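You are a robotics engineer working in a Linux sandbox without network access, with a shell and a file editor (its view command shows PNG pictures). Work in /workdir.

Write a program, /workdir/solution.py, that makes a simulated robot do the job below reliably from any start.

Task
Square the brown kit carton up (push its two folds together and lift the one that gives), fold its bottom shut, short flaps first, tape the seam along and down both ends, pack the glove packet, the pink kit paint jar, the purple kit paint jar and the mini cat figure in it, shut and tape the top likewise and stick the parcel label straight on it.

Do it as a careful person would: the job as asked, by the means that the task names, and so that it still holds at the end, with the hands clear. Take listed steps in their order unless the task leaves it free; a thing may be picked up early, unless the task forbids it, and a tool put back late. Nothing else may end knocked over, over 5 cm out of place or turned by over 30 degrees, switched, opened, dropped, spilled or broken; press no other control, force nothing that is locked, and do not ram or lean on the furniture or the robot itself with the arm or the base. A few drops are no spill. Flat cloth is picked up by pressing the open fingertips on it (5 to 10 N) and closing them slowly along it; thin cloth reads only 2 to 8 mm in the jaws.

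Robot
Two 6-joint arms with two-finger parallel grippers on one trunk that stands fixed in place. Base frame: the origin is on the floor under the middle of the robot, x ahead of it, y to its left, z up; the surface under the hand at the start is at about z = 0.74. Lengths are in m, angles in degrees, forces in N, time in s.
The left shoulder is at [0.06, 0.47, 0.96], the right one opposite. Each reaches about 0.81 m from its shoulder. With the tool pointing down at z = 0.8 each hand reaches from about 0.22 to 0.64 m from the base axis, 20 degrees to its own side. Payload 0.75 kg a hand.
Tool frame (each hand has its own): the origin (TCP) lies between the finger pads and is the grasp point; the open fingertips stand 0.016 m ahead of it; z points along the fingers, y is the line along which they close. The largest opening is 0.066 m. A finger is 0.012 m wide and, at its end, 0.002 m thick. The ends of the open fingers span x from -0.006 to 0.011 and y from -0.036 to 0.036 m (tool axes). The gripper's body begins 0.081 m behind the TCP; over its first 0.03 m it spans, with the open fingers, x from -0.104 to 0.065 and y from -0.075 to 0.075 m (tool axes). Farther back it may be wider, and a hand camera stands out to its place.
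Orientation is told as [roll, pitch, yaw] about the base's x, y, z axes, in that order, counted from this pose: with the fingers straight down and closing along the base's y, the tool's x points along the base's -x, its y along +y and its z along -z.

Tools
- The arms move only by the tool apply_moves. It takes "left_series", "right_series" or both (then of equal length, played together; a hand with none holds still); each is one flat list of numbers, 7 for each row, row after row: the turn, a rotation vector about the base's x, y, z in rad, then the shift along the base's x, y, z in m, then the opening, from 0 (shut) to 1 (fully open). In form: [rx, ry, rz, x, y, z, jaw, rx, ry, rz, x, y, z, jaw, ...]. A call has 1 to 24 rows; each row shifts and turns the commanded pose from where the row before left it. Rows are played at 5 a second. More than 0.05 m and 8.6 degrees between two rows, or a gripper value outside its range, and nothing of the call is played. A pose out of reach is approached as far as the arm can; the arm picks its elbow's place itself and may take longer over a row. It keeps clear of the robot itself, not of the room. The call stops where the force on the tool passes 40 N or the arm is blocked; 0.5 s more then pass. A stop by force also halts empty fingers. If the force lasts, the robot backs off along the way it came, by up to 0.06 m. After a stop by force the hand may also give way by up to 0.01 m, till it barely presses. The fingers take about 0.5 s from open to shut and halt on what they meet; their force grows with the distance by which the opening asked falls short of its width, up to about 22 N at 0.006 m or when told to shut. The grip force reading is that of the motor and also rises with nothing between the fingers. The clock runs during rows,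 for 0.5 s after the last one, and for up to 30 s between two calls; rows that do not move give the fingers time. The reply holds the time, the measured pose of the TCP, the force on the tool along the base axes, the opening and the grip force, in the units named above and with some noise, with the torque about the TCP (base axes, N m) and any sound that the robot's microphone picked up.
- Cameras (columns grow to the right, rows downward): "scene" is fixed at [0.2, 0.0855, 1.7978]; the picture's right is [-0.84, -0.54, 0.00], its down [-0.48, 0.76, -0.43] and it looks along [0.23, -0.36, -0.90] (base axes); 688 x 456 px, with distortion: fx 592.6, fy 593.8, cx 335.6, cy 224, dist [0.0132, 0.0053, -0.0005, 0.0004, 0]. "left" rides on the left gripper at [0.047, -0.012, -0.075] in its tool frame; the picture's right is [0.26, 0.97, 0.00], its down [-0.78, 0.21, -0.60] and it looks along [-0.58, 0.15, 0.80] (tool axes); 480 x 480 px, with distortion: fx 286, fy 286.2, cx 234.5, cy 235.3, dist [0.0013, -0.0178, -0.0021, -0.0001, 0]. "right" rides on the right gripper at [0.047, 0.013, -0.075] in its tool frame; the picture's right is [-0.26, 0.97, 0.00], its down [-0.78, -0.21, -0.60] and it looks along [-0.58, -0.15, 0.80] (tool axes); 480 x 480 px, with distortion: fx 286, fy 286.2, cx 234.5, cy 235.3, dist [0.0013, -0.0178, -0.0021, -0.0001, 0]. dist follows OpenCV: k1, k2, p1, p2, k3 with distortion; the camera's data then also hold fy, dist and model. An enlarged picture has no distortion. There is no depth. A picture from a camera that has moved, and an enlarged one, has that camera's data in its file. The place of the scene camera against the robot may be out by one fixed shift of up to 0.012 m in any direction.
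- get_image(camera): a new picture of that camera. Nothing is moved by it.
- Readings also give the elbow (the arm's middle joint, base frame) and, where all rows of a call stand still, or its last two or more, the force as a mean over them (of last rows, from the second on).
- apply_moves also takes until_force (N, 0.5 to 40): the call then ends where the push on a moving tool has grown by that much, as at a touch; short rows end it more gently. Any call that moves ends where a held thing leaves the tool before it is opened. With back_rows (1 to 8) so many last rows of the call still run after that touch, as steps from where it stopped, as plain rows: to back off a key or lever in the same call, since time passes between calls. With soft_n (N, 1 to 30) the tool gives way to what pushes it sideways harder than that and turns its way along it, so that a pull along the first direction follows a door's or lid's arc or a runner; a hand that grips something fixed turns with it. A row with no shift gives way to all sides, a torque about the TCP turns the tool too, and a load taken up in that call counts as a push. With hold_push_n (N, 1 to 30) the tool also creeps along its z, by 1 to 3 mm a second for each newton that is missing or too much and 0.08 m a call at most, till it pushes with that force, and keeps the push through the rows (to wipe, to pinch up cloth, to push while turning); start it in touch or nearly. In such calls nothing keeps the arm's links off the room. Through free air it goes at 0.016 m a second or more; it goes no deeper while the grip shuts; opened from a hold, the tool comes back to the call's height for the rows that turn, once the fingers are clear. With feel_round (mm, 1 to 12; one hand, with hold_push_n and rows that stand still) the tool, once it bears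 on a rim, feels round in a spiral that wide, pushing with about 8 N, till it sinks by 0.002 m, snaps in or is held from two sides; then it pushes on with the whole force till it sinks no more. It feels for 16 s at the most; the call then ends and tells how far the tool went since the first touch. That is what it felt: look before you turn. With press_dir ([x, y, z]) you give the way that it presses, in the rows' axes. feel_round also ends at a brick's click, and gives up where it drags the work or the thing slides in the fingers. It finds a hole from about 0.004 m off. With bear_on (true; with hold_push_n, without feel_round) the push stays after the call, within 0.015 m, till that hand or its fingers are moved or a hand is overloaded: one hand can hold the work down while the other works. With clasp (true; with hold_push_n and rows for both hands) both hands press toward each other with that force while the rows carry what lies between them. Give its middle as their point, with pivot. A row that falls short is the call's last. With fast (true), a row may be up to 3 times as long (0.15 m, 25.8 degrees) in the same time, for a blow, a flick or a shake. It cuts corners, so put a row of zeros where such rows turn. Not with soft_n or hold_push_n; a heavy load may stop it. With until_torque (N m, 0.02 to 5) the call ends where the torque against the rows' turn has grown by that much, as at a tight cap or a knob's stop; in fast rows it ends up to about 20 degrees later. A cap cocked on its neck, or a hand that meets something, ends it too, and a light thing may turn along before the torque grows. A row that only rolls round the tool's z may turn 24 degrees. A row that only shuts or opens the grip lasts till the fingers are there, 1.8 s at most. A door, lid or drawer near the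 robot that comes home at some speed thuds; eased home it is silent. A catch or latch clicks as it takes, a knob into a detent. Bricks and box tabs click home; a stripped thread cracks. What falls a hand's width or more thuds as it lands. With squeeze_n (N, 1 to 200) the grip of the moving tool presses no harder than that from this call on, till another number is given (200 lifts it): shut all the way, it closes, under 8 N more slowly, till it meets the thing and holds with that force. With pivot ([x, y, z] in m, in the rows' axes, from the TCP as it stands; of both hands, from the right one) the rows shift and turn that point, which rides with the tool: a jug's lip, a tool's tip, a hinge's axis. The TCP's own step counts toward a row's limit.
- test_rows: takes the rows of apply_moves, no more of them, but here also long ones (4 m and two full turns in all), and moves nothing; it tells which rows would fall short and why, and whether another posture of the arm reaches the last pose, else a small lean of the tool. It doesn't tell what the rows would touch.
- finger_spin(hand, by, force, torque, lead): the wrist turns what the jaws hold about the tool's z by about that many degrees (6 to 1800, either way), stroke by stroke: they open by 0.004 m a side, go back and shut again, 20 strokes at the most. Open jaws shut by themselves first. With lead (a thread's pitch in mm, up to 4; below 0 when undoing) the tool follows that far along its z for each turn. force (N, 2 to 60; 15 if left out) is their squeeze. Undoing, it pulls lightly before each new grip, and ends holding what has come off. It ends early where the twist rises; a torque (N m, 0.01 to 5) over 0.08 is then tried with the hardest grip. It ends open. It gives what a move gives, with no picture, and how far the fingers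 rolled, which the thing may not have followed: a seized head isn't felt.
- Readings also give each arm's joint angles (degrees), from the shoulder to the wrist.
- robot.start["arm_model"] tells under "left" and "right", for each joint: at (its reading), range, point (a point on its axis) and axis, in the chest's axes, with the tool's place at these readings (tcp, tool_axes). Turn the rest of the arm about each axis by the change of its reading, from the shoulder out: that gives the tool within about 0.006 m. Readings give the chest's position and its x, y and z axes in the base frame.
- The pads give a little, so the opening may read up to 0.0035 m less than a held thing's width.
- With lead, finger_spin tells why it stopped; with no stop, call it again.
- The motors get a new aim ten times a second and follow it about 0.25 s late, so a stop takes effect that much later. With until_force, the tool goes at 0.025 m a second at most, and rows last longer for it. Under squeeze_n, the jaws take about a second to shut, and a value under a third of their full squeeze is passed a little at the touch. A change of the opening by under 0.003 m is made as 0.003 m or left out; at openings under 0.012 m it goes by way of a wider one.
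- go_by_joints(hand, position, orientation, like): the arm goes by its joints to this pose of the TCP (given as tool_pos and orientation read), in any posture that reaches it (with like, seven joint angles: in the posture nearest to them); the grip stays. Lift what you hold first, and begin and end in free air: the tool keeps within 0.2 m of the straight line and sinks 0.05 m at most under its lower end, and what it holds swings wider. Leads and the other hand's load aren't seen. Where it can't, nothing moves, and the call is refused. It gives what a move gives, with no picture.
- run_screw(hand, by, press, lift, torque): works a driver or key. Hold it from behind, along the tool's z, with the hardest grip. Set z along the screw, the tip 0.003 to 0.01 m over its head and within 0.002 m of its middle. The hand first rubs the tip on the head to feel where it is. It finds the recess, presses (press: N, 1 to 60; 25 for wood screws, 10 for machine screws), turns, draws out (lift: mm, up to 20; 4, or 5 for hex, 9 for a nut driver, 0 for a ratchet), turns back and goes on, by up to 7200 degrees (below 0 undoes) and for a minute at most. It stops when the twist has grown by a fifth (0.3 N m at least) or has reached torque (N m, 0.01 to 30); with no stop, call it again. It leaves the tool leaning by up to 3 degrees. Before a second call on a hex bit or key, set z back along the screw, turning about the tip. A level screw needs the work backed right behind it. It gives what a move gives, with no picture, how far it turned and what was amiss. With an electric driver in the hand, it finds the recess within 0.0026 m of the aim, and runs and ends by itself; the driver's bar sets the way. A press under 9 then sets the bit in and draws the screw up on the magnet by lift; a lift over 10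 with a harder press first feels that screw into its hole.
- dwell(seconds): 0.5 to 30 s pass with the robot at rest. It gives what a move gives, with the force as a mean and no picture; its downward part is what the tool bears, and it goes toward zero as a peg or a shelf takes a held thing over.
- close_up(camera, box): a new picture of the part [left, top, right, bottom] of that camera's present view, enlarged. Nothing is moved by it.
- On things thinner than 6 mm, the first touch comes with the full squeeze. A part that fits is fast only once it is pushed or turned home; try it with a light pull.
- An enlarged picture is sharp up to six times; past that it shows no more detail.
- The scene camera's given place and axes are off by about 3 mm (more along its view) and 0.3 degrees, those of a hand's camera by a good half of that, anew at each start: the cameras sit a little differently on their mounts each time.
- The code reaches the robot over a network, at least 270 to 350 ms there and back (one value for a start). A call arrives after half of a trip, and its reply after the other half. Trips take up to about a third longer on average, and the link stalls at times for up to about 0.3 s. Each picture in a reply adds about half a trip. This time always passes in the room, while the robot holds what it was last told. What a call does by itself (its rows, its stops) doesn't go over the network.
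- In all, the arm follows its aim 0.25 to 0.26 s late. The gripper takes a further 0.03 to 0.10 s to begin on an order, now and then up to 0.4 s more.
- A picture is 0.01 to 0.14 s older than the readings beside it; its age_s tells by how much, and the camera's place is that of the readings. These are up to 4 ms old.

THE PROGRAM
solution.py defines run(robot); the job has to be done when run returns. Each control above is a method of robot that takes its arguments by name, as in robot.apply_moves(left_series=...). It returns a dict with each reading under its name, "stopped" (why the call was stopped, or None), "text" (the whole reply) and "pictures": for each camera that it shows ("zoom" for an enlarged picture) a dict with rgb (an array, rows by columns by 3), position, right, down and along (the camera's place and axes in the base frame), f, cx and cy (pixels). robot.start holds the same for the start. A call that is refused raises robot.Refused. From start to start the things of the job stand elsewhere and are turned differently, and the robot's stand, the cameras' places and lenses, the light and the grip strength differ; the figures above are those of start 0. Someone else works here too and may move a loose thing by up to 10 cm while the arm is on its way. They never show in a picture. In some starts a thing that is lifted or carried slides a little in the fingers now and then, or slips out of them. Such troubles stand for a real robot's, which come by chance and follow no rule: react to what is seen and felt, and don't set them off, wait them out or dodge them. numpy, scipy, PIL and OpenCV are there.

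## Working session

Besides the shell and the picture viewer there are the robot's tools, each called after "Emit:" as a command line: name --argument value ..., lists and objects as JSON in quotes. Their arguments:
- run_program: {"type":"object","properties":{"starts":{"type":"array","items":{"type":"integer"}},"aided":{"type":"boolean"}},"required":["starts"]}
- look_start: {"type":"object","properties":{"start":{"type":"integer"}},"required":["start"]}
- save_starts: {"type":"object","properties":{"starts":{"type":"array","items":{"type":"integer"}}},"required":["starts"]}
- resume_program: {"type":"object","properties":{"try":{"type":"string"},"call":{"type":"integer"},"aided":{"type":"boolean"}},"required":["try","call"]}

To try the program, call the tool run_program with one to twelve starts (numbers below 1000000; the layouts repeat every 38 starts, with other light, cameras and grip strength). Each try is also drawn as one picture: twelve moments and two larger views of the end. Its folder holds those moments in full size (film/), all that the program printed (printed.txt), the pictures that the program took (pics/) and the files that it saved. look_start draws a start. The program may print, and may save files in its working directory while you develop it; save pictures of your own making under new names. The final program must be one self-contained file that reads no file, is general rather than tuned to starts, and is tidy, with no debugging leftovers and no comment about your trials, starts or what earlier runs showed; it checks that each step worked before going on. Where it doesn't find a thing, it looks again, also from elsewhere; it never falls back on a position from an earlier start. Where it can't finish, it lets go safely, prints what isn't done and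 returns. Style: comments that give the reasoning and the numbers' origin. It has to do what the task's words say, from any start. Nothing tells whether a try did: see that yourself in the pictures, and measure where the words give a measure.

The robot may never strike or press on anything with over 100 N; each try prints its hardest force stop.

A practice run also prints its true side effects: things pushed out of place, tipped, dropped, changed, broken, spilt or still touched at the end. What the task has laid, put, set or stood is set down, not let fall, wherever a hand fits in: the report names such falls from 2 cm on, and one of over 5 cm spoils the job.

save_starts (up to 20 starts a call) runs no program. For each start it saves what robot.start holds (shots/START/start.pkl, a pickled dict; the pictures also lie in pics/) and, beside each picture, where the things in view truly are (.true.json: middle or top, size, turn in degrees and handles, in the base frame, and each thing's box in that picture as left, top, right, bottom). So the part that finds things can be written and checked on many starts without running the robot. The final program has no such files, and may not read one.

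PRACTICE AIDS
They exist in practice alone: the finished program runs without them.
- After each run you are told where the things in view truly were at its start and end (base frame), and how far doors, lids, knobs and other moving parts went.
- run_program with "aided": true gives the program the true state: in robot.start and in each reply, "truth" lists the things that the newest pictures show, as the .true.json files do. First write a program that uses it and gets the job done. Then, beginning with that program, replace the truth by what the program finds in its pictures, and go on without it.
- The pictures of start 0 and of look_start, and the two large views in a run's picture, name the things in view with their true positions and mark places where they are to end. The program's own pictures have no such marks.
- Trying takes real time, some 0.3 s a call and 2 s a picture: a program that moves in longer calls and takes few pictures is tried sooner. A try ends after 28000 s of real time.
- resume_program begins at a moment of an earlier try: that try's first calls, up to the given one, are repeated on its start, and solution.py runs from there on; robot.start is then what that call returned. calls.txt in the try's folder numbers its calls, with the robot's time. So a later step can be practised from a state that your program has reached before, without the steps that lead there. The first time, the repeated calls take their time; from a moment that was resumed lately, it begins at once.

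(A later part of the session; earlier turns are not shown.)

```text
truly, parts that move: brown kit carton left wall turns from 90 (shut) to 0 (open) degrees: 2 at the start, 2 to 2 on the way, 2 at the end; brown kit carton left bottom flap turns from 90 (shut) to 0 (open) degrees: 0 at the start, 0 to 0 on the way, -0 at the end; brown kit carton front bottom flap turns from 90 (shut) to 0 (open) degrees: 0 at the start, 0 to 0 on the way, 0 at the end; brown kit carton left top flap turns from 90 (shut) to 0 (open) degrees: 0 at the start, 0 to 0 on the way, 0 at the end; brown kit carton front top flap turns from 90 (shut) to 0 (open) degrees: 0 at the start, 0 to 0 on the way, 0 at the end; brown kit carton back wall turns from 90 (shut) to 0 (open) degrees: 178 at the start, 178 to 178 on the way, 178 at the end; brown kit carton back bottom flap turns from 90 (shut) to 0 (open) degrees: 0 at the start, 0 to 0.3 on the way, 0.3 at the end; brown kit carton back top flap turns from 90 (shut) to 0 (open) degrees: 0 at the start, 0 to 0 on the way, 0 at the end
Traceback (most recent call last):
  File "solution.py", line 2962, in run
    b.withdraw(); b.move_gun(b.gun_home); log(b.n,'BACK')
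                  ~~~~~~~~~~^^^^^^^^^^^^
  File "solution.py", line 2041, in move_gun
    self.gun_home = self.gun_grip(place)
                    ~~~~~~~~~~~~~^^^^^^^
  File "solution.py", line 1894, in gun_grip
    places = [turned(place, Z, turn, at(place, GUN_HOLD[:3, 3])) for turn in sorted(range(-12, 13), key=abs)]
                                     ~~^^^^^^^^^^^^^^^^^^^^^^^^
  File "solution.py", line 80, in at
    return np.asarray(p, float) @ T[:3, :3].T + T[:3, 3]
                                  ~^^^^^^^^
TypeError: 'NoneType' object is not subscriptable

start 33: the program ran to its end; ended at 568 s after 319 calls; force stops 0; side effects: none; picture: runs/135_start33/film.png
truly, at the start (base frame, m): brown kit carton middle [0.371, -0.231, 0.742], turned -91.0 degrees; glove packet middle [0.427, -0.017, 0.753], turned -95.0 degrees; brown kit carton inside top [0.326, -0.23, 0.818], turned -91.0 degrees; kit paint jar middle [0.592, -0.11, 0.765], turned -27.0 degrees; kit paint jar middle [0.315, 0.116, 0.765], turned -82.0 degrees; mini cat figure middle [0.393, 0.172, 0.778], turned -75.0 degrees; parcel label middle [0.544, 0.045, 0.815], turned -90.0 degrees; label feeder middle [0.57, 0.045, 0.777], turned -90.0 degrees; brown kit carton back wall middle [0.369, -0.381, 0.751], turned to 178.0 degrees (shut 90.0, open 0.0); brown kit carton back top flap middle [0.458, -0.382, 0.751], turned to 0.0 degrees (shut 90.0, open 0.0); brown kit carton left wall middle [0.371, -0.196, 0.748], turned to 2.0 degrees (shut 90.0, open 0.0); brown kit carton front top flap middle [0.459, -0.232, 0.742], turned to 0.0 degrees (shut 90.0, open 0.0); brown kit carton back bottom flap middle [0.28, -0.379, 0.751], turned to 0.0 degrees (shut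 90.0, open 0.0); brown kit carton left top flap middle [0.456, -0.197, 0.748], turned to 0.0 degrees (shut 90.0, open 0.0); brown kit carton front bottom flap middle [0.282, -0.23, 0.742], turned to 0.0 degrees (shut 90.0, open 0.0); brown kit carton left bottom flap middle [0.286, -0.194, 0.748], turned to 0.0 degrees (shut 90.0, open 0.0)
truly, at the end (base frame, m): glove packet middle [0.588, 0.276, 0.753], turned 1.0 degrees; brown kit carton inside top [0.326, -0.229, 0.818], turned -92.0 degrees; kit paint jar middle [0.494, 0.321, 0.765], turned 112.0 degrees; kit paint jar middle [0.406, 0.323, 0.765], turned -32.0 degrees; mini cat figure middle [0.443, 0.15, 0.778], turned 7.0 degrees; parcel label middle [0.544, 0.045, 0.815], turned -90.0 degrees; red tape gun middle [0.52, -0.681, 0.827], turned -64.0 degrees; brown kit carton right top flap middle [0.451, -0.417, 0.744], turned to -0.1 degrees (shut 90.0, open 0.0); brown kit carton back top flap middle [0.455, -0.382, 0.751], turned to 0.5 degrees (shut 90.0, open 0.0); brown kit carton back wall middle [0.367, -0.38, 0.751], turned to 178.0 degrees (shut 90.0, open 0.0); brown kit carton back bottom flap middle [0.278, -0.378, 0.751], turned to 0.0 degrees (shut 90.0, open 0.0)
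truly, parts that move: brown kit carton back wall turns from 90 (shut) to 0 (open) degrees: 178 at the start, 178 to 178 on the way, 178 at the end; brown kit carton back top flap turns from 90 (shut) to 0 (open) degrees: 0 at the start, 0 to 0.5 on the way, 0.5 at the end; brown kit carton left wall turns from 90 (shut) to 0 (open) degrees: 2 at the start, 2 to 2 on the way, 2 at the end; brown kit carton front top flap turns from 90 (shut) to 0 (open) degrees: 0 at the start, 0 to 0 on the way, 0 at the end; brown kit carton back bottom flap turns from 90 (shut) to 0 (open) degrees: 0 at the start, 0 to 0 on the way, 0 at the end; brown kit carton left top flap turns from 90 (shut) to 0 (open) degrees: 0 at the start, 0 to 0 on the way, 0 at the end; brown kit carton front bottom flap turns from 90 (shut) to 0 (open) degrees: 0 at the start, 0 to 0 on the way, 0 at the end; brown kit carton left bottom flap turns from 90 (shut) to 0 (open) degrees: 0 at the start, 0 to 0 on the way, 0 at the end

start 36: the program crashed; ended at 765 s after 335 calls; force stops 0; side effects: none; picture: runs/135_start36/film.png
truly, at the start (base frame, m): brown kit carton middle [0.421, -0.123, 0.742], turned -95.0 degrees; glove packet middle [0.367, 0.214, 0.753], turned 125.0 degrees; brown kit carton inside top [0.376, -0.12, 0.818], turned -95.0 degrees; kit paint jar middle [0.462, 0.388, 0.765], turned -38.0 degrees; kit paint jar middle [0.478, 0.063, 0.765], turned -57.0 degrees; mini cat figure middle [0.366, 0.07, 0.778], turned -58.0 degrees; parcel label middle [0.649, 0.135, 0.815], turned -84.0 degrees; brown kit carton left bottom flap middle [0.339, -0.082, 0.748], turned to 0.0 degrees (shut 90.0, open 0.0); brown kit carton front bottom flap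 middle [0.332, -0.116, 0.742], turned to 0.0 degrees (shut 90.0, open 0.0); brown kit carton left wall middle [0.423, -0.088, 0.748], turned to 2.0 degrees (shut 90.0, open 0.0); brown kit carton left top flap middle [0.508, -0.095, 0.748], turned to 0.0 degrees (shut 90.0, open 0.0); brown kit carton back bottom flap middle [0.32, -0.266, 0.751], turned to 0.0 degrees (shut 90.0, open 0.0); brown kit carton front top flap middle [0.509, -0.13, 0.742], turned to 0.0 degrees (shut 90.0, open 0.0); brown kit carton back wall middle [0.409, -0.273, 0.751], turned to 178.0 degrees (shut 90.0, open 0.0); brown kit carton back top flap middle [0.497, -0.28, 0.751], turned to 0.0 degrees (shut 90.0, open 0.0); label feeder middle [0.675, 0.138, 0.777], turned -84.0 degrees
truly, at the end (base frame, m): brown kit carton middle [0.421, -0.123, 0.742], turned -95.0 degrees; glove packet middle [0.367, 0.214, 0.753], turned 125.0 degrees; brown kit carton inside top [0.376, -0.12, 0.818], turned -95.0 degrees; kit paint jar middle [0.462, 0.388, 0.765], turned -38.0 degrees; kit paint jar middle [0.517, 0.452, 0.765], turned -138.0 degrees; mini cat figure middle [0.346, 0.399, 0.753], turned 180.0 degrees; parcel label middle [0.649, 0.135, 0.815], turned -84.0 degrees; red tape gun middle [0.568, -0.554, 0.769], turned 28.0 degrees; brown kit carton right top flap middle [0.491, -0.314, 0.744], turned to -0.0 degrees (shut 90.0, open 0.0); brown kit carton right wall middle [0.406, -0.308, 0.744], turned to 2.0 degrees (shut 90.0, open 0.0); brown kit carton back top flap middle [0.497, -0.28, 0.751], turned to 0.4 degrees (shut 90.0, open 0.0); brown kit carton back wall middle [0.409, -0.273, 0.751], turned to 178.0 degrees (shut 90.0, open 0.0); brown kit carton back bottom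 flap middle [0.32, -0.266, 0.751], turned to 0.0 degrees (shut 90.0, open 0.0)
truly, parts that move: brown kit carton left bottom flap turns from 90 (shut) to 0 (open) degrees: 0 at the start, 0 to 0 on the way, 0 at the end; brown kit carton front bottom flap turns from 90 (shut) to 0 (open) degrees: 0 at the start, 0 to 0 on the way, 0 at the end; brown kit carton left wall turns from 90 (shut) to 0 (open) degrees: 2 at the start, 2 to 2 on the way, 2 at the end; brown kit carton left top flap turns from 90 (shut) to 0 (open) degrees: 0 at the start, 0 to 0 on the way, 0 at the end; brown kit carton back bottom flap turns from 90 (shut) to 0 (open) degrees: 0 at the start, 0 to 0 on the way, 0 at the end; brown kit carton front top flap turns from 90 (shut) to 0 (open) degrees: 0 at the start, 0 to 0 on the way, 0 at the end; brown kit carton back wall turns from 90 (shut) to 0 (open) degrees: 178 at the start, 178 to 178 on the way, 178 at the end; brown kit carton back top flap turns from 90 (shut) to 0 (open) degrees: 0 at the start, 0 to 0.4 on the way, 0.4 at the end
Traceback (most recent call last):
  File "solution.py", line 2962, in run
    b.withdraw(); b.move_gun(b.gun_home); log(b.n,'BACK')
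                  ~~~~~~~~~~^^^^^^^^^^^^
  File "solution.py", line 2041, in move_gun
    self.gun_home = self.gun_grip(place)
                    ~~~~~~~~~~~~~^^^^^^^
  File "solution.py", line 1894, in gun_grip
    places = [turned(place, Z, turn, at(place, GUN_HOLD[:3, 3])) for turn in sorted(range(-12, 13), key=abs)]
                                     ~~^^^^^^^^^^^^^^^^^^^^^^^^
  File "solution.py", line 80, in at
    return np.asarray(p, float) @ T[:3, :3].T + T[:3, 3]
                                  ~^^^^^^^^
TypeError: 'NoneType' object is not subscriptable
```

```bash
cd /workdir && for d in runs/135_start*; do echo "== $d"; grep -E "PICK|DROP|BACK|lay|mv|trouble|AGAIN|lift failed|no drop" $d/log.txt | cut -c1-260; done
```

```text
== runs/135_start0
52 AGAIN cat figure [363, 1, 778] 120 [0.0, 0.0, 1.0] true ([365, -4, 778], 121.0, 0)
77 AGAIN glove packet [461, 133, 753] -44 [0.0, 0.0, 1.0] true None
105 AGAIN glove packet [459, 130, 753] -44 [0.0, 0.0, 1.0] true None
218 AGAIN cat figure [364, -3, 778] 120 [0.0, 0.0, 1.0] true ([364, 1, 778], 121.0, 0)
230 PICK (0.0275, 10) [364, -3] 30 True ([2, 2, 19], 0) [0, 1, -2] w29.6 ([2, 0, 18], 2) w29.6 ([2, 0, 18], 1)
285 PICK (0.0275, 10) [484, 294] 90 True ([-4, 3, 27], 0) [-1, 0, -1] w30.4 ([-4, 2, 24], 1) w30.4 ([-4, 2, 25], 2)
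301 PICK (0.0305, 10) [390, 209] 129 True ([5, 3, 31], 0) [0, 0, 0] w30.4 ([5, 2, 28], 0) w30.4 ([6, 2, 28], 0)
394 AGAIN cat figure [337, 154, 778] 120 [0.0, 0.0, 1.0] true ([336, 161, 778], 117.0, 0)
401 PICK (0.0275, 10) [337, 154] 30 True ([11, 4, 27], 0) [0, -1, 0] w30.4 ([9, 2, 24], 4) w30.4 ([9, 1, 24], 5)
418 PICK (0.0305, 10) [515, 230] 108 True ([-3, 4, 32], 0) [0, -1, 1] w30.4 ([-3, 1, 26], 1) w30.4 ([-3, 2, 27], 2)
437 PICK (0.0245, 10) [503, 199] 69 True ([3, 2, 24], 0) [-1, 1, -2] w28.1 ([4, 1, 25], 2) w28.1 ([4, 1, 25], 3)
530 AGAIN cat figure [447, 153, 778] 150 [0.0, 0.0, 1.0] true ([446, 158, 778], 148.0, 0)
546 DROP -1 [459, -267, 815] 112
== runs/135_start14
120 AGAIN cat figure [306, 97, 778] 15 [0.0, 0.0, 1.0] true ([309, 100, 778], 25.0, 0)
128 PICK (0.0275, 10) [306, 97] 105 True ([-2, -4, 20], 0) [0, 1, -1] w29.0 ([-2, -2, 17], 2) w29.0 ([-2, -2, 17], 3)
186 PICK (0.0275, 10) [400, 342] 90 True ([-8, -2, 28], 0) [1, 0, 0] w30.0 ([-8, -2, 27], 3) w30.0 ([-9, -2, 27], 2)
273 AGAIN cat figure [349, 274, 778] -90 [0.0, 0.0, 1.0] true ([353, 277, 778], -96.0, 0)
280 PICK (0.0245, 10) [349, 274] 0 True ([-1, 0, 25], 0) [1, 0, -1] w30.2 ([-2, 2, 22], 1) w30.2 ([-3, 2, 23], 1)
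298 PICK (0.0275, 10) [420, 282] 134 True ([2, -7, 28], 0) [-1, 0, -1] w30.2 ([1, -4, 29], 5) w30.2 ([0, -4, 29], 5)
315 PICK (0.0305, 10) [356, 290] 53 True ([-5, 1, 30], 0) [1, 0, -1] w30.2 ([-7, 2, 26], 1) w30.2 ([-7, 2, 27], 2)
332 PICK (0.0245, 10) [345, 314] 115 True ([0, -6, 25], 0) [0, 1, -1] w30.2 ([1, -1, 25], 2) w30.2 ([1, -2, 25], 2)
350 PICK (0.0275, 10) [342, 192] 168 True ([-3, -7, 28], 0) [0, 1, -1] w30.5 ([-2, -4, 27], 6) w30.5 ([-2, -4, 27], 6)
376 DROP -1 [523, -447, 815] 106
== runs/135_start21
120 AGAIN cat figure [415, 344, 778] 105 [0.0, 0.0, 1.0] true ([413, 350, 778], 113.0, 0)
225 AGAIN cat figure [414, 344, 778] 105 [0.0, 0.0, 1.0] true ([415, 348, 778], 113.0, 0)
234 PICK (0.0305, 10) [414, 344] 15 True ([8, 2, 30], 0) [0, 0, -1] w29.8 ([7, 4, 26], 3) w29.8 ([7, 2, 26], 3)
327 AGAIN cat figure [378, 337, 778] 150 [0.0, 0.0, 1.0] true ([381, 341, 778], 149.0, 0)
339 PICK (0.0275, 10) [378, 337] 60 True ([7, 4, 27], 0) [0, -1, -1] w27.5 ([6, 3, 24], 1) w27.5 ([6, 3, 24], 1)
431 AGAIN cat figure [511, 315, 778] 165 [0.0, 0.0, 1.0] true ([513, 321, 778], 160.0, 0)
439 PICK (0.0245, 10) [511, 315] 75 True ([5, 2, 24], 0) [2, 0, -1] w27.5 ([3, 3, 21], 0) w27.5 ([4, 3, 21], 1)
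457 PICK (0.0275, 10) [507, 311] 134 True ([-7, 2, 28], 0) [-1, -1, 0] w29.4 ([-8, 0, 29], 3) w29.4 ([-8, 1, 28], 3)
482 DROP -1 [539, -462, 815] 107
== runs/135_start270
93 PICK (0.0275, 10) [314, 15] 90 True ([4, -2, 19], 0) [0, 1, -2] w29.2 ([3, 0, 17], 2) w28.8 ([3, -1, 17], 3)
131 AGAIN cat figure [518, 373, 778] 15 [0.0, 0.0, 1.0] true ([517, 374, 778], 15.0, 0)
131 PICK (0.0275, 10) [520, 378] 90 False ([1, 0, 27], 0) [-1, 2, -2] w25.9 ([-3, 1, 26], 0) w65.9 False
154 AGAIN cat figure [518, 377, 778] 15 [0.0, 0.0, 1.0] true ([517, 378, 778], 16.0, 0)
154 PICK (0.0305, 10) [518, 373] 105 False ([10, 3, 32], 0) [2, -1, 1] w25.9 ([12, 4, 34], 8) w65.9 False
161 PICK (0.0245, 10) [518, 377] 105 True ([1, 2, 28], 0) [0, 0, 2] w30.2 ([1, 3, 25], 1) w30.2 ([1, 3, 25], 1)
179 PICK (0.0275, 10) [352, 313] 111 True ([9, 0, 27], 0) [0, 1, -1] w30.2 ([9, 2, 26], 2) w30.2 ([9, 3, 26], 3)
267 AGAIN cat figure [359, 294, 778] 45 [0.0, 0.0, 1.0] true ([356, 297, 778], 43.0, 0)
274 PICK (0.0245, 10) [359, 294] 135 True ([7, 0, 25], 0) [0, 1, 0] w30.2 ([6, 2, 22], 4) w30.2 ([6, 3, 22], 4)
292 PICK (0.0275, 10) [340, 283] 174 True ([-3, 3, 29], 0) [0, 0, 0] w30.2 ([-2, 4, 26], 3) w30.2 ([-2, 4, 27], 4)
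321 DROP -1 [610, -400, 815] 111
== runs/135_start277
70 AGAIN cat figure [279, -2, 778] 60 [0.0, 0.0, 1.0] true ([278, -2, 778], 65.0, 0)
77 PICK (0.0275, 10) [279, -2] -30 True ([0, -1, 22], 0) [0, -1, 1] w28.7 ([0, 2, 19], 4) w28.7 ([0, 3, 19], 4)
111 AGAIN pink jar [412, -19, 765] 0 [0.0, 0.0, 1.0] true None
133 PICK (0.0275, 10) [448, 330] 90 True ([-6, 1, 30], 0) [0, -1, 1] w29.9 ([-8, 0, 26], 3) w29.9 ([-7, 1, 26], 3)
148 PICK (0.0305, 10) [434, 273] 119 True ([7, -2, 31], 0) [1, 1, 0] w29.9 ([6, -2, 28], 1) w29.9 ([5, -2, 29], 1)
235 AGAIN cat figure [404, 191, 756] -30 [0.0, -1.0, 0.0] true ([417, 192, 753], -10.0, 84)
251 DROP -1 [591, -292, 815] 64
== runs/135_start28
71 PICK (0.0275, 10) [510, 354] 75 True ([-6, 0, 28], 0) [0, 0, 0] w30.4 ([-5, 0, 27], 1) w30.4 ([-4, 1, 28], 1)
85 PICK (0.0305, 10) [521, 317] 101 True ([3, -3, 32], 0) [-1, 1, 1] w30.4 ([3, -2, 30], 5) w30.4 ([2, -2, 29], 5)
103 PICK (0.0245, 10) [344, 280] 128 True ([-5, 0, 24], 0) [0, 0, -1] w30.4 ([-4, 0, 23], 0) w30.4 ([-3, 0, 24], 0)
135 AGAIN cat figure [517, 329, 756] -75 [0.0, -1.0, 0.0] true ([520, 331, 753], 105.0, 80)
135 PICK (0.0275, 10) [521, 331] -176 False ([5, -3, 30], 0) [1, -1, 1] w24.4 ([5, 0, 35], 15) w66.0 False
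146 PICK (0.0275, 10) [538, 334] 105 True ([13, -2, 16], 80) [1, 2, -1] w33.3 ([12, -1, 16], 80) w33.3 ([12, -1, 16], 81)
234 AGAIN cat figure [456, 479, 756] -30 [0.0, -1.0, 0.0] true ([459, 482, 754], -24.0, 87)
315 AGAIN cat figure [457, 479, 756] -30 [0.0, -1.0, 0.0] true ([459, 482, 754], -24.0, 87)
326 PICK (0.0275, 10) [468, 499] 150 True ([12, 1, 18], 87) [2, 1, 0] w32.7 ([14, -2, 19], 89) w32.7 ([13, -3, 18], 89)
343 PICK (0.0245, 10) [448, 438] 90 True ([1, 2, 26], 0) [0, 0, 0] w29.7 ([0, 0, 23], 1) w29.7 ([-1, 1, 23], 1)
360 PICK (0.0275, 10) [533, 331] 91 True ([-5, -1, 29], 0) [-1, 1, 1] w30.0 ([-6, -1, 26], 2) w28.7 ([-8, 0, 27], 2)
390 DROP -1 [480, -332, 815] 110
== runs/135_start33
58 AGAIN cat figure [397, 168, 778] -75 [0.0, 0.0, 1.0] true ([397, 170, 778], -75.0, 0)
64 PICK (0.0275, 10) [397, 168] 15 True ([2, 0, 22], 0) [0, 1, 1] w28.6 ([0, 1, 18], 4) w28.6 ([1, 1, 17], 4)
173 PICK (0.0275, 10) [328, 282] 60 True ([-2, -1, 28], 0) [0, 1, -1] w30.3 ([-3, 1, 24], 3) w30.3 ([-3, 2, 25], 3)
193 PICK (0.0305, 10) [479, 171] 134 True ([4, -1, 31], 0) [1, 0, 0] w30.3 ([2, 1, 31], 0) w30.3 ([2, 2, 30], 0)
216 PICK (0.0245, 10) [499, 177] 93 True ([-4, 2, 26], 0) [1, -1, 1] w30.3 ([-4, 2, 25], 1) w30.1 ([-4, 2, 25], 2)
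235 PICK (0.0275, 10) [527, 176] 74 True ([6, 2, 27], 0) [0, 1, -2] w27.4 ([5, 2, 25], 0) w27.4 ([5, 3, 25], 0)
259 AGAIN cat figure [458, 232, 778] -60 [0.0, 0.0, 1.0] true ([461, 236, 778], 117.0, 0)
269 PICK (0.0245, 10) [458, 232] 30 True ([5, 5, 24], 0) [0, 1, -1] w29.6 ([4, 3, 21], 4) w29.6 ([4, 3, 21], 4)
288 PICK (0.0275, 10) [474, 179] 78 True ([-2, 6, 29], 0) [-1, -2, 0] w30.4 ([-2, 4, 29], 5) w30.4 ([-3, 5, 28], 5)
313 DROP -1 [516, -477, 815] 105
trouble the tape gun has slipped out of the fingers (b.gun_home); log(b.n,'BACK')
== runs/135_start36
56 AGAIN cat figure [367, 66, 778] -60 [0.0, 0.0, 1.0] true ([365, 67, 778], -58.0, 0)
63 PICK (0.0275, 10) [367, 66] 30 True ([1, -1, 20], 0) [0, 0, -1] w29.6 ([1, -4, 16], 3) w29.6 ([0, -4, 16], 3)
186 AGAIN cat figure [389, 415, 756] -165 [0.0, -1.0, 0.0] true ([382, 417, 753], 6.0, 80)
186 PICK (0.0275, 10) [388, 426] 90 False ([3, 1, 29], 0) [0, 0, -1] w27.4 ([5, 1, 32], 9) w65.9 False
268 AGAIN cat figure [389, 416, 756] -165 [0.0, -1.0, 0.0] true ([382, 417, 753], 6.0, 80)
276 PICK (0.0275, 10) [392, 401] 15 True ([22, -6, 5], 80) [1, -2, -1] w33.3 ([23, -6, 5], 81) w33.3 ([24, -7, 5], 81)
299 AGAIN cat figure [350, 391, 756] 0 [0.0, -1.0, 0.0] true ([343, 396, 753], 180.0, 80)
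317 DROP -1 [563, -420, 815] 27
== runs/135_start5
114 PICK (0.0275, 10) [482, 273] 165 True ([-3, -3, 28], 0) [-1, 1, -1] w30.3 ([-2, 0, 25], 4) w30.3 ([-2, 0, 25], 4)
140 AGAIN cat figure [441, 152, 778] -45 [0.0, 0.0, 1.0] true ([440, 153, 778], -52.0, 0)
152 PICK (0.0245, 10) [441, 152] 45 True ([-3, 0, 25], 0) [0, 1, 0] w30.3 ([-3, 0, 23], 1) w30.3 ([-3, -1, 23], 1)
171 PICK (0.0275, 10) [445, 175] 120 True ([3, -2, 27], 0) [0, 0, -2] w30.3 ([3, 0, 27], 2) w30.3 ([3, 0, 26], 2)
203 AGAIN cat figure [452, 234, 778] 0 [0.0, 0.0, 1.0] true ([452, 235, 778], 1.0, 0)
203 PICK (0.0305, 10) [450, 239] 68 False ([-5, -3, 33], 0) [0, 1, 1] w29.2 ([-5, 0, 30], 0) w65.6 False
211 PICK (0.0245, 10) [452, 234] 90 True ([3, -1, 25], 0) [-1, 0, -1] w30.3 ([4, 1, 24], 0) w30.3 ([4, 0, 24], 1)
232 PICK (0.0275, 10) [450, 314] 168 True ([-2, -2, 27], 0) [0, 1, -2] w30.3 ([-3, 0, 27], 2) w30.3 ([-2, 1, 27], 2)
255 DROP -1 [498, -250, 815] 59
== runs/135_start9
100 PICK (0.0275, 10) [407, 40] 135 True ([2, 0, 22], 0) [0, 1, 1] w28.7 ([4, 2, 17], 4) w28.7 ([4, 1, 17], 4)
189 AGAIN cat figure [347, 341, 778] -30 [0.0, 0.0, 1.0] true ([344, 343, 778], -25.0, 0)
195 PICK (0.0305, 10) [347, 341] 60 True ([7, 1, 30], 0) [-1, 0, -1] w30.2 ([6, 0, 27], 1) w30.2 ([6, 0, 27], 2)
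210 PICK (0.0245, 10) [509, 294] 94 True ([-1, 2, 27], 0) [1, -1, 1] w30.3 ([-1, 2, 23], 2) w30.3 ([0, 2, 24], 2)
226 PICK (0.0275, 10) [359, 194] 132 True ([5, 1, 29], 0) [-1, 0, 0] w30.3 ([4, 1, 24], 4) w30.3 ([4, 2, 23], 4)
241 PICK (0.0305, 10) [499, 283] 104 True ([-2, 0, 31], 0) [-1, 0, -1] w27.4 ([-4, 0, 29], 0) w26.7 ([-4, 1, 29], 0)
259 PICK (0.0245, 10) [357, 304] 134 True ([5, 2, 24], 0) [0, -1, -1] w30.3 ([5, 4, 25], 0) w30.3 ([4, 3, 24], 1)
276 PICK (0.0275, 10) [361, 247] 144 True ([-2, 2, 28], 0) [0, 0, -1] w30.2 ([-2, 3, 29], 0) w30.2 ([-2, 3, 29], 1)
299 DROP -1 [454, -350, 815] 23
```

```bash
cd /workdir && cat src/i_tape.py | sed -n 1,200p
```

```text
# ---------------------------------------------------------------- taping
# The gun's frame lies in the middle of its roll: x points to its head, and z is up as it lies
# on the table. Its measures are from close-ups. The fingers lean by 45 degrees, so that a
# longer part of their pads bears on the handle and the gun doesn't droop. The hand's camera is
# toward the roll: that way the wrist can turn the gun from one end of the carton to the other.

ROLLER, ROLLER_RADIUS, HANDLE = vec(0.105, -0.06, 0), 0.012, 0.022
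GUN_HOLD = tool((-0.083, -0.0245, -0.01), X - Z, -Y)
GUN_POINTS = np.vstack([ring + z * Z for z in (-0.029, 0, 0.029) for ring in (0.054 * RING, ROLLER + 0.012 * RING[::3])]
                       + [np.linspace((-0.06, y, z), (-0.187, y, z), 10) for y in (-0.035, -0.012) for z in (-0.015, 0.015)]
                       + [np.linspace((0.04, -0.01, z), (0.094, -0.033, z), 5) for z in (-0.029, 0.029)])
# The faces that the tape runs over: where the roller's axle is at the end's upper edge or the
# seam's middle, the way along the face, and its outward normal.
END = -(LENGTH / 2 + BOARD + ROLLER_RADIUS) * X, Z, -X
SEAM = (BOARD + ROLLER_RADIUS) * Z, X, Z
# The loose tape between the roll and the roller, 48 mm wide, and the table on either side of it.
LOOSE_TAPE = [('orange', weight, np.vstack([np.linspace((0.07, -0.003, z), (0.11, -0.048, z), 15) for z in np.r_[zs, -zs]]))
              for weight, zs in ((1, np.arange(0.001, 0.024, 0.002)), (-1, np.arange(0.025, 0.04, 0.002)))]
# How far the hand is held off its aim against an end, at about 0.5 N to the millimetre, and how far
# aside it aims. The tape needs 3 N and takes within 14 mm of the middle, so further tries lie to either side.
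END_TRIES = (0.01, -0.002), (0.012, -0.011), (0.012, 0.007), (0.014, -0.006)
UPRIGHT_GUN = 80  # at this slope the fingers are right over the roller
GUN_END, GUN_LENGTH = vec(-0.163, -0.0235, 0), 0.28  # a spot near the handle's end, and how far the head is from there
GUN_WAIST = vec(-0.1, -0.0235, 0)  # from here on the handle is free of the plate on all four sides
GUN_SPOT = standing(0.47, -0.56, TABLE + LOOKS[GUN][0], -5)  # within easy reach, and clear of the carton and the leaflet


class Taper(Packer):
    gun_home = None  # where the gun has to go back to, while it is away from there
    end_tries = 0  # how often the tape has failed to take on this end

    def gun_grip(self, place):
        """The gun's pose once it is gripped there. The wrist has its stop where the gun points straight
        away from the shoulder. Such a gun is gripped a few degrees askew, and the jaws turn it."""
        def reached(place):
            track = [self.right.joints_for(shifted(place @ GUN_HOLD, rise * Z), 0.005) for rise in (0.08, -0.005)]
            return all(q is not None and abs(q[3]) < 172 for q in track) and abs(track[0][3] - track[1][3]) < 90

        places = [turned(place, Z, turn, at(place, GUN_HOLD[:3, 3])) for turn in sorted(range(-12, 13), key=abs)]
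        return next(filter(reached, places), place)

    def gun_below(self):
        place = self.right.tcp @ inv(self.hold)
        return standing(*place[:2, 3], GUN_SPOT[2, 3], heading(place[:3, 0]))

    def lay_gun(self, goal):
        """A gun that stands on edge, leans on something or lies far out is taken by the upright sides of
        its handle, with the fingers as steep as need be. From its edge the hand can roll it by 50 degrees
        before it meets the table; that is twice what it takes for the gun to settle on its plate."""
        def reached(place, steeper, roll, turns):
            hold = turned(tool(GUN_WAIST - 0.005 * Z, rot(Y, steeper) @ (X - Z), -Y), X, up + roll, GUN_WAIST)
            paths = ([shifted(T, 0.1 * Z), T] for turn in turns for T in [turned(place @ hold, Z, turn)])
            return next((path for path in paths if self.rate('right', [path], self.around([GUN]), OPENING)[0] > 0.003), [])

        frame = self.places[GUN]
        up = max((0, 90, -90), key=lambda roll: (frame[:3, :3] @ rot(X, roll))[2, 2])
        goal = goal @ pose(R=rot(X, -up * 40 / 90))
        goal = shifted(goal, (TABLE - at(goal, GUN_POINTS)[:, 2].min()) * Z)
        ways = (reached(frame, steeper, roll, (0, 8, -8)) + reached(goal, steeper, 0, (0, 15, -15, 30, 45))
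                for roll in (0, 15, -15, 30, -30) for steeper in (0, 20, 45, 65))
        way = next((way for way in ways if len(way) == 4), None)
        if way is None:
            raise Trouble('the tape gun is out of reach')
        above, grip, over, put = way
        self.travel('right', above, self.around(), OPENING)
        self.settle('right')
        if self.descend('right', grip):
            self.grip('right', 0, rest=3, squeeze_n=200)
        if 0.018 < self.right.width < 0.04 and self.move({'right': above}, speed=0.08):
            self.hold = inv(self.places.pop(GUN)) @ grip
            self.right.load = at(inv(self.hold), GUN_POINTS)
            with suppress(Trouble):
                if self.travel('right', over, self.around()):
                    self.move({'right': shifted(put, 0.01 * Z)}, speed=0.06)
            with suppress(Trouble):
                self.lower(['right'], 3, 0.15 * (self.right.width > 0.015))
            self.right.load, self.places[GUN] = np.zeros((0, 3)), self.gun_below()
        self.grip('right', OPENING, rest=2)
        self.back_off('right', by=0.07, astride=True)
        self.find_again(GUN)

    def turn_gun_over(self, goal):
        """A gun that lies upside down is lifted by the end of its handle, in a light grip that lets it
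        swing down. It is then laid down on its other face, in an arc about its head."""
        def on_end(frame, lean, ahead=0.0, rise=0.0):
            return tool(at(frame, GUN_END + ahead * X) + rise * Z, frame[:3, 0] * sin(lean) - Z * cos(lean), frame[:3, 1])

        def lifting(lean, turn):
            place = turned(self.places[GUN], Z, turn, at(self.places[GUN], GUN_END))
            return [on_end(place, lean, rise=rise) for rise in (GUN_LENGTH + 0.03, 0.07, 0)]

        top, above, grip = lifting(*self.best('right', lifting, product((0, 15, -15, 30, -30), (0, 10, -10)), self.around([GUN]), 0.05))
        self.travel('right', above, self.around(), 0.05)
        self.settle('right')
        if self.descend('right', grip):
            self.grip('right', 0, rest=3, squeeze_n=12)
        if abs(self.right.width - HANDLE) < 0.004 and self.move({'right': top}, speed=0.08) and self.right.width > 0.015:
            del self.places[GUN]
            self.right.load = np.vstack([0.06 * RING[::3] + depth * Z for depth in (0.12, 0.2, GUN_LENGTH)])
            with suppress(Trouble):
                self.travel('right', on_end(goal, 0, 0.1, GUN_LENGTH + 0.03), self.around())
                arc = [on_end(goal, min(45, 15 + slope), GUN_LENGTH * (1 - cos(slope)), GUN_LENGTH * sin(slope)) for slope in range(90, -1, -10)]
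                self.move({'right': [shifted(arc[0], 0.03 * Z)] + arc}, speed=0.06, turn=20)
            self.right.load, self.places[GUN] = np.zeros((0, 3)), goal
        self.grip('right', 0.05, rest=2)
        self.back_off('right', by=0.07)
        self.find_again(GUN)

    def lift_gun(self):
        """Tries to take the gun where it is seen to lie. Gives its pose if that worked."""
        above = shifted(self.gun_grip(self.places[GUN]) @ GUN_HOLD, 0.07 * Z)
        if self.rate('right', [[above]], self.around([GUN]), 0.05)[0] < 0:
            return None
        self.travel('right', above, self.around([GUN]), 0.05)
        self.settle('right')
        if self.check_place('right', GUN) is None:
            return None
        place = self.gun_grip(self.places[GUN])
        T = place @ GUN_HOLD
        q = self.right.joints_for(T, 0.005)
        if q is None or abs(q[3] - self.right.aim[3]) > 90:  # the wrist has to go round the other way
            return None
        self.move({'right': shifted(T, 0.05 * Z)})
        self.settle('right')
        if self.descend('right', T):
            self.grip('right', 0.028, rest=1)
            self.grip('right', 0, rest=3, squeeze_n=200)
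            if self.shift('right', 0.08 * Z) and abs(self.right.width - HANDLE) < 0.004:
                del self.places[GUN]
                self.hold, self.right.load = turned(GUN_HOLD, Y, -3), at(inv(GUN_HOLD), GUN_POINTS)
                return place
            if self.right.width > 0.015:
                self.move({'right': T}, speed=0.05)
        self.grip('right', 0.05, rest=2)
        self.move({'right': shifted(T, 0.08 * Z)})
        return None

    def take_gun(self):
        """A gun that doesn't lie on its plate, or can't be taken where it is, is first laid where it can."""
        home, misses = self.places[GUN] if self.gun_home is None else self.gun_home, 0
        if GUN not in self.places:  # it has slipped out of the fingers
            self.places[GUN] = self.gun_lost
            self.find_again(GUN)
        for _ in range(12):
            if toppled(self.places[GUN]) or misses == 3:
                self.gun_home, misses = self.gun_grip(home), 0
                (self.turn_gun_over if self.places[GUN][2, 2] < -0.5 else self.lay_gun)(GUN_SPOT)
                continue
            place, misses = self.lift_gun(), misses + 1
            if place is not None:
                if self.gun_home is None:  # the small errors of putting it down must not add up
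                    self.gun_home = self.gun_grip(home) if norm((place - home)[:2, 3]) < 0.03 else place
                return
        raise Trouble('the tape gun cannot be picked up')

    def sight_gun(self):
        """The gun droops in the jaws by 1 to 6 degrees as it is lifted, and each degree takes its
        roller 3 mm aside. Held at the far end, it mostly shows that to the scene camera."""
        view = self.look_down(at(self.right.tcp @ inv(self.hold), ROLLER), 0.12)
        for T, size in self.box.parts():  # the strip on the carton would pass for the gun's
            view.hide(at(T, CORNERS * size), 2)
        holds = [turned(GUN_HOLD, Y, droop) for droop in np.arange(-20, 10, 0.25)]
        scores, shares = np.transpose([likeness([view], LOOSE_TAPE, self.right.tcp @ inv(hold)) for hold in holds])
        if scores.max() > 0.5 and shares[scores.argmax()] > 0.4:
            self.hold = holds[scores.argmax()]
            self.right.load = at(inv(self.hold), GUN_POINTS)

    def check_gun(self):
        if self.right.width < 0.015:
            self.right.load, self.gun_lost = np.zeros((0, 3)), self.gun_below()
            raise Trouble('the tape gun has slipped out of the fingers')

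    def return_gun(self):
        T = self.gun_home @ self.hold
        self.travel('right', shifted(T, 0.07 * Z), self.around())
        self.check_gun()
        self.settle('right')
        self.move({'right': shifted(T, 0.012 * Z)}, speed=0.05)
        self.lower(['right'], 3, 0.012)
        self.grip('right', 0.05, rest=2)
        self.right.load = np.zeros((0, 3))
        self.places[GUN], self.gun_home = self.gun_home, None
        self.shift('right', 0.07 * Z)

    def move_gun(self, place):
        self.gun_home = self.gun_grip(place)
        self.insist(lambda: (self.take_gun(), self.return_gun()), lambda: self.gun_home is None, 'the tape gun cannot be moved')

    def withdraw(self):
        if len(self.right.load) and self.gun_home is not None:
            self.move({'right': shifted(self.right.tcp, 0.06 * Z)}, speed=0.06)
            self.let_go('left')
            self.go_home('left')
            self.return_gun()
        super().withdraw()

    def hold_seam(self):
        """Presses both long flaps shut near their near end, with one finger on each."""
        box, axes = self.box, self.box.frame[:3, :3]
```

```bash
cd /workdir && cat src/h_pack.py
```

```text
# ---------------------------------------------------------------- packing
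# The short flaps sweep through both ends of the carton when they are pressed in. Only the flat
# packet may lie there; the jars and the cat stand in a row across the middle. The packet goes
# in tilted by 15 degrees, which keeps the hand's rail off the short flap above it.

FLOOR = -HEIGHT - 0.0005  # in the middle; the short flaps raise it by a board at the ends
# The places are those for a packet at the near end; the row keeps 9 mm away from it.
PLACES = {
    PACKET: [pose((0.046, y, FLOOR + BOARD + 0.0195), rot(Y, -15) @ rot(Z, 90)) for y in (0.012, -0.012)],
    PINK: [pose((-0.009, 0.047, FLOOR + 0.025), rot(Z, yaw)) for yaw in (90, 70, 110)],
    PURPLE: [pose((-0.009, -0.047, FLOOR + 0.025), rot(Z, yaw)) for yaw in (90, 70, 110)],
    CAT: [pose((-0.004, 0, FLOOR + 0.0385))]}
# How far over its middle each is held, and the squeeze in N; the packet is of thin card.
HOLDS = {PACKET: (0.013, 7), PINK: (0.019, 14), PURPLE: (0.019, 14), CAT: (0.0275, 10)}
PARKED = 0.17  # the work on the carton stays to the right of this y


class Packer(Folder):
    def __init__(self, robot):
        super().__init__(robot)
        self.misses = dict.fromkeys(HOLDS, 0)  # how many picks of each thing have failed in a row

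    def plan_carry(self, side, name, goals, exact, anyhow=False):
        """The tool's poses at both ends and the goal, for the best way to bring a thing to one of
        these goals; None if there is none. The packet has to be gripped across its width. So has
        the cat if that can be done, as its head tends to squirt out of other grips."""
        frame, size, boxes = self.places[name], SIZES[name], self.around([name])
        yaws = (0, 180) if name == PACKET or name == CAT and not anyhow else range(0, 360, 10)
        leans = (0, 8, -8, 16, -16, 24, -24) + (34, -34, 44, -44, 54, -54, 62, -62) * anyhow
        turns = (0, 180) if exact else range(0, 360, 30)
        if any(map(toppled, goals)):
            yaws, turns, leans = (90, 270), (90, 270), (90, -90, 105, -105, 75, -75, 120, -120)
        elif toppled(frame):  # the hand takes it aslant and leans the other way to stand it up
            yaws, leans = (90, 270), (45, -45, 35, -35, 55, -55, 65, -65) * anyhow
        picks = [frame @ pose(R=rot(Z, yaw)) for yaw in yaws]
        puts = [goal @ pose(R=rot(Z, turn)) for goal in goals for turn in turns]
        # Only between the jars do the fingertips have to stay that high on the cat.
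        height = HOLDS[name][0] - 0.007 * (name == CAT and not exact)
        plans, least = [], 0.003 if exact or anyhow else 0.008
        rank = self.misses[name] // 2  # a way that has failed twice gives place to the next best
        for lean in leans:
            way = rot(Y, lean) @ -Z
            spot = (height - 0.003) * Z - 0.009 * way if toppled(frame) else (height + (1e-4 * abs(lean) if abs(lean) < 50 else -0.004)) * Z
            hold = tool(spot, way, Y)
            rate = lambda frames, rise, width: self.rate(side, [[shifted(K @ hold, rise * Z), K @ hold] for K in frames], boxes, width)
            room, pick = rate(picks, 0.07, OPENING if len(yaws) > 2 else min(size[1] + 0.018, OPENING))
            if room > least:
                room_there, put = rate(puts, 0.1, size[1] + 0.008)
                if room_there > least:
                    goal = puts[put] @ inv(picks[pick]) @ frame
                    plans.append((min(room, room_there, 0.0095) - 1e-4 * abs(lean), picks[pick] @ hold, puts[put] @ hold, goal))
                    if min(room, room_there) >= 0.0095 and len(plans) > rank:
                        break
        return sorted(plans, key=lambda plan: -plan[0])[rank % len(plans)][1:] if plans else None

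    def descend(self, side, T, speed=0.08):
        """Goes straight to T from a settled pose, and tells whether nothing was in the way."""
        free = self.move({side: T}, speed=speed) and norm(self.arms[side].lag) < 0.009
        if free:
            self.settle(side, tries=2)
        return free

    def pick(self, side, name, T):
        """Takes a thing with the tool at T, as corrected by a last look, and tells whether it has it."""
        arm, size = self.arms[side], SIZES[name]
        # The pads give by up to 3.5 mm. A round thing that reads narrower may be gripped off its
        # middle and squirt out; if it reads so again after a new look, that is its width there.
        narrowest = size[1] - (0.008 if self.misses[name] else 0.0045)
        self.misses[name] += 1
        self.travel(side, shifted(T, 0.07 * Z), self.around(), OPENING if size[1] > 0.04 else 0.056)
        self.settle(side)
        correction = self.check_place(side, name)
        if correction is None or not self.can_follow(side, [shifted(correction @ T, rise * Z) for rise in (0.07, 0.035, 0)]):
            return False
        T = correction @ T
        self.move({side: shifted(T, 0.045 * Z)})
        self.settle(side)
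        if self.descend(side, T):
            self.grip(side, 0, rest=3, squeeze_n=HOLDS[name][1])
            if narrowest < arm.width < size[1] + 0.011 and self.shift(side, 0.07 * Z) and arm.width > 0.02:
                arm.load, self.misses[name] = at(inv(T) @ self.places.pop(name), box_points(size)), 0
                return True
        self.release(side, OPENING)
        self.find_again(name)
        return False

    def rise_clear(self, side):
        """Lifts the load over its neighbours, as the arm sags when it sets out sideways."""
        arm = self.arms[side]
        heights = [(self.room(side, self.around()).clearance(q), rise) for rise in (0, 0.02, 0.04)
                   for q in [arm.joints_for(shifted(arm.goal, rise * Z), 0.002)] if q is not None]
        rise = max(heights, key=lambda height: min(height[0], 0.025) - 0.1 * height[1], default=(0, 0))[1]
        return not rise or self.shift(side, rise * Z)

    def release(self, side, width):
        """The fingers open wide only when they are over the neighbours, before the hand goes up."""
        arm = self.arms[side]
        arm.load = np.zeros((0, 3))
        self.grip(side, min(arm.width + 0.011, width), rest=2)
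        self.shift(side, 0.007 * Z)
        self.grip(side, width)
        self.shift(side, 0.11 * Z if arm.goal[2, 3] < 0.83 else 0.03 * Z)

    def carry(self, side, name, plan, aside=0 * X):
        """Tries to bring a thing to its goal, and tells whether it was set down there. Where
        something is in the way, it tries again that much aside."""
        arm, start, (pick, put, goal) = self.arms[side], self.places[name], plan
        if not self.pick(side, name, pick):
            return False
        above = shifted(put, (0.115 if self.boxed(goal) else 0.06) * Z)
        try:
            held = self.rise_clear(side) and self.travel(side, above, self.around())
        except Trouble:  # it goes back to where it came from
            held, above, put, goal = True, arm.goal, pick, start
        if held:
            for k in range(3):
                self.settle(side)
                held = self.descend(side, shifted(put, k * aside + 0.01 * Z))
                if held or arm.width < 0.02 or k == 2:
                    break
                self.move({side: shifted(above, (k + 1) * aside)}, speed=0.08)
            held = held and self.move({side: shifted(put, k * aside - 0.001 * Z)}, speed=0.03)
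        held = held and arm.width > 0.02
        self.places[name] = goal if held and toppled(goal) else standing(
            *(goal if held else arm.tcp)[:2, 3], TABLE + SIZES[name][2] / 2, heading(goal[:3, 0]) * (name in (PACKET, CAT)))
        self.release(side, min(max(arm.width, 0.03) + 0.02, OPENING))
        if not held:
            self.find_again(name)
        return held

    def boxed(self, frame):
        return isinstance(self.box, Box) and (np.abs(at(inv(self.box.frame), frame[:3, 3]))[:2] < (LENGTH / 2, WIDTH / 2)).all()

    def plan_parking(self, side, name, reserved=()):
        """A way to a spot that lies on the table and leaves a finger's room round the thing: on the
        left, or for the right hand in the middle, from where the left one takes it on."""
        xs = np.arange(0.28, 0.61, 0.012)
        xs, ys = (xs, np.arange(0.45, PARKED + 0.005, -0.012)) if side == 'left' else (xs[:9:2], np.arange(0.04, -0.09, -0.02))
        frame, others, reach = self.places[name], self.around([name]) + list(reserved), max(SIZES[name][:2]) / 2
        margin = lambda x, y: min(x - self.front, self.left_edge - y)
        spots = [pose((x, y, TABLE + SIZES[name][2] / 2)) for y in ys for x in xs
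                 if margin(x, y) > reach + 0.014 and gap(vec(x, y, TABLE + 0.005)[None], others) > reach + 0.028]
        if name == CAT:  # should it topple, it must not fall off the table
            spots.sort(key=lambda spot: -min(margin(*spot[:2, 3]), 0.075))
        if not toppled(frame):
            return self.plan_carry(side, name, spots[:5], False) or self.plan_carry(side, name, spots[:5], False, True)
        # A toppled cat may be stood up where it lies. Where the hand can't get at its head for that, it is
        # first laid elsewhere, across the left arm's reach.
        here = [pose((*frame[:2, 3], TABLE + SIZES[name][2] / 2))] * bool(not self.boxed(frame) and margin(*frame[:2, 3]) > 0.075)
        lying = [standing(*spot[:2], TABLE + SIZES[name][1] / 2, heading(spot - SHOULDER['left']) + turn) @ pose(R=CAT_RESTS[1])
                 for spot in (spot[:3, 3] for spot in spots) if gap(spot[None], others) > 0.07 for turn in (20, 160)]
        return self.plan_carry(side, name, spots[:4] + here, False, True) or self.plan_carry(side, name, lying[:10], False, True)

    def clear_table(self, reserved):
        """Parks the things to pack on the left, out of the carton's way and clear of these boxes."""
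        def in_way(name):
            return self.places[name][1, 3] < PARKED or gap(at(self.places[name], box_points(SIZES[name])), reserved) < 0.015

        for _ in range(16):
            names = sorted(filter(in_way, HOLDS), key=lambda name: -self.places[name][1, 3])
            plans = ((side, name, self.plan_parking(side, name, reserved)) for side in HANDS for name in (names if side == 'left' else names[::-1]))
            side, name, plan = next((choice for choice in plans if choice[2]), (None,) * 3)
            if not names:
                return
            if plan is None:
                break
            self.carry(side, name, plan)
            if side == 'right' or self.places[name][1, 3] < PARKED:
                self.go_home(side)
        raise Trouble('the table cannot be cleared for the carton')

    def pack(self):
        ends = [self.box.frame @ pose(R=rot(Z, turn)) for turn in (180, 0)]
        for name, places in PLACES.items():
            for _ in range(7):
                # What can't be gripped as it has to go in is first put where it can. What has
                # slipped into the carton is taken up again, as it may lie in the flaps' way.
                plan = (self.plan_carry('left', name, [end @ place for end in ends for place in places], True)
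                        or self.plan_parking('left', name))
                if plan is None or self.carry('left', name, plan, -0.004 * ends[0][:3, 0]) and self.boxed(self.places[name]):
                    break
            if not self.boxed(self.places[name]):
                raise Trouble(f'the {name} cannot be put in')
            ends = [max(ends, key=lambda end: at(inv(end), self.places[name][:3, 3])[0])]
            del self.places[name]
```

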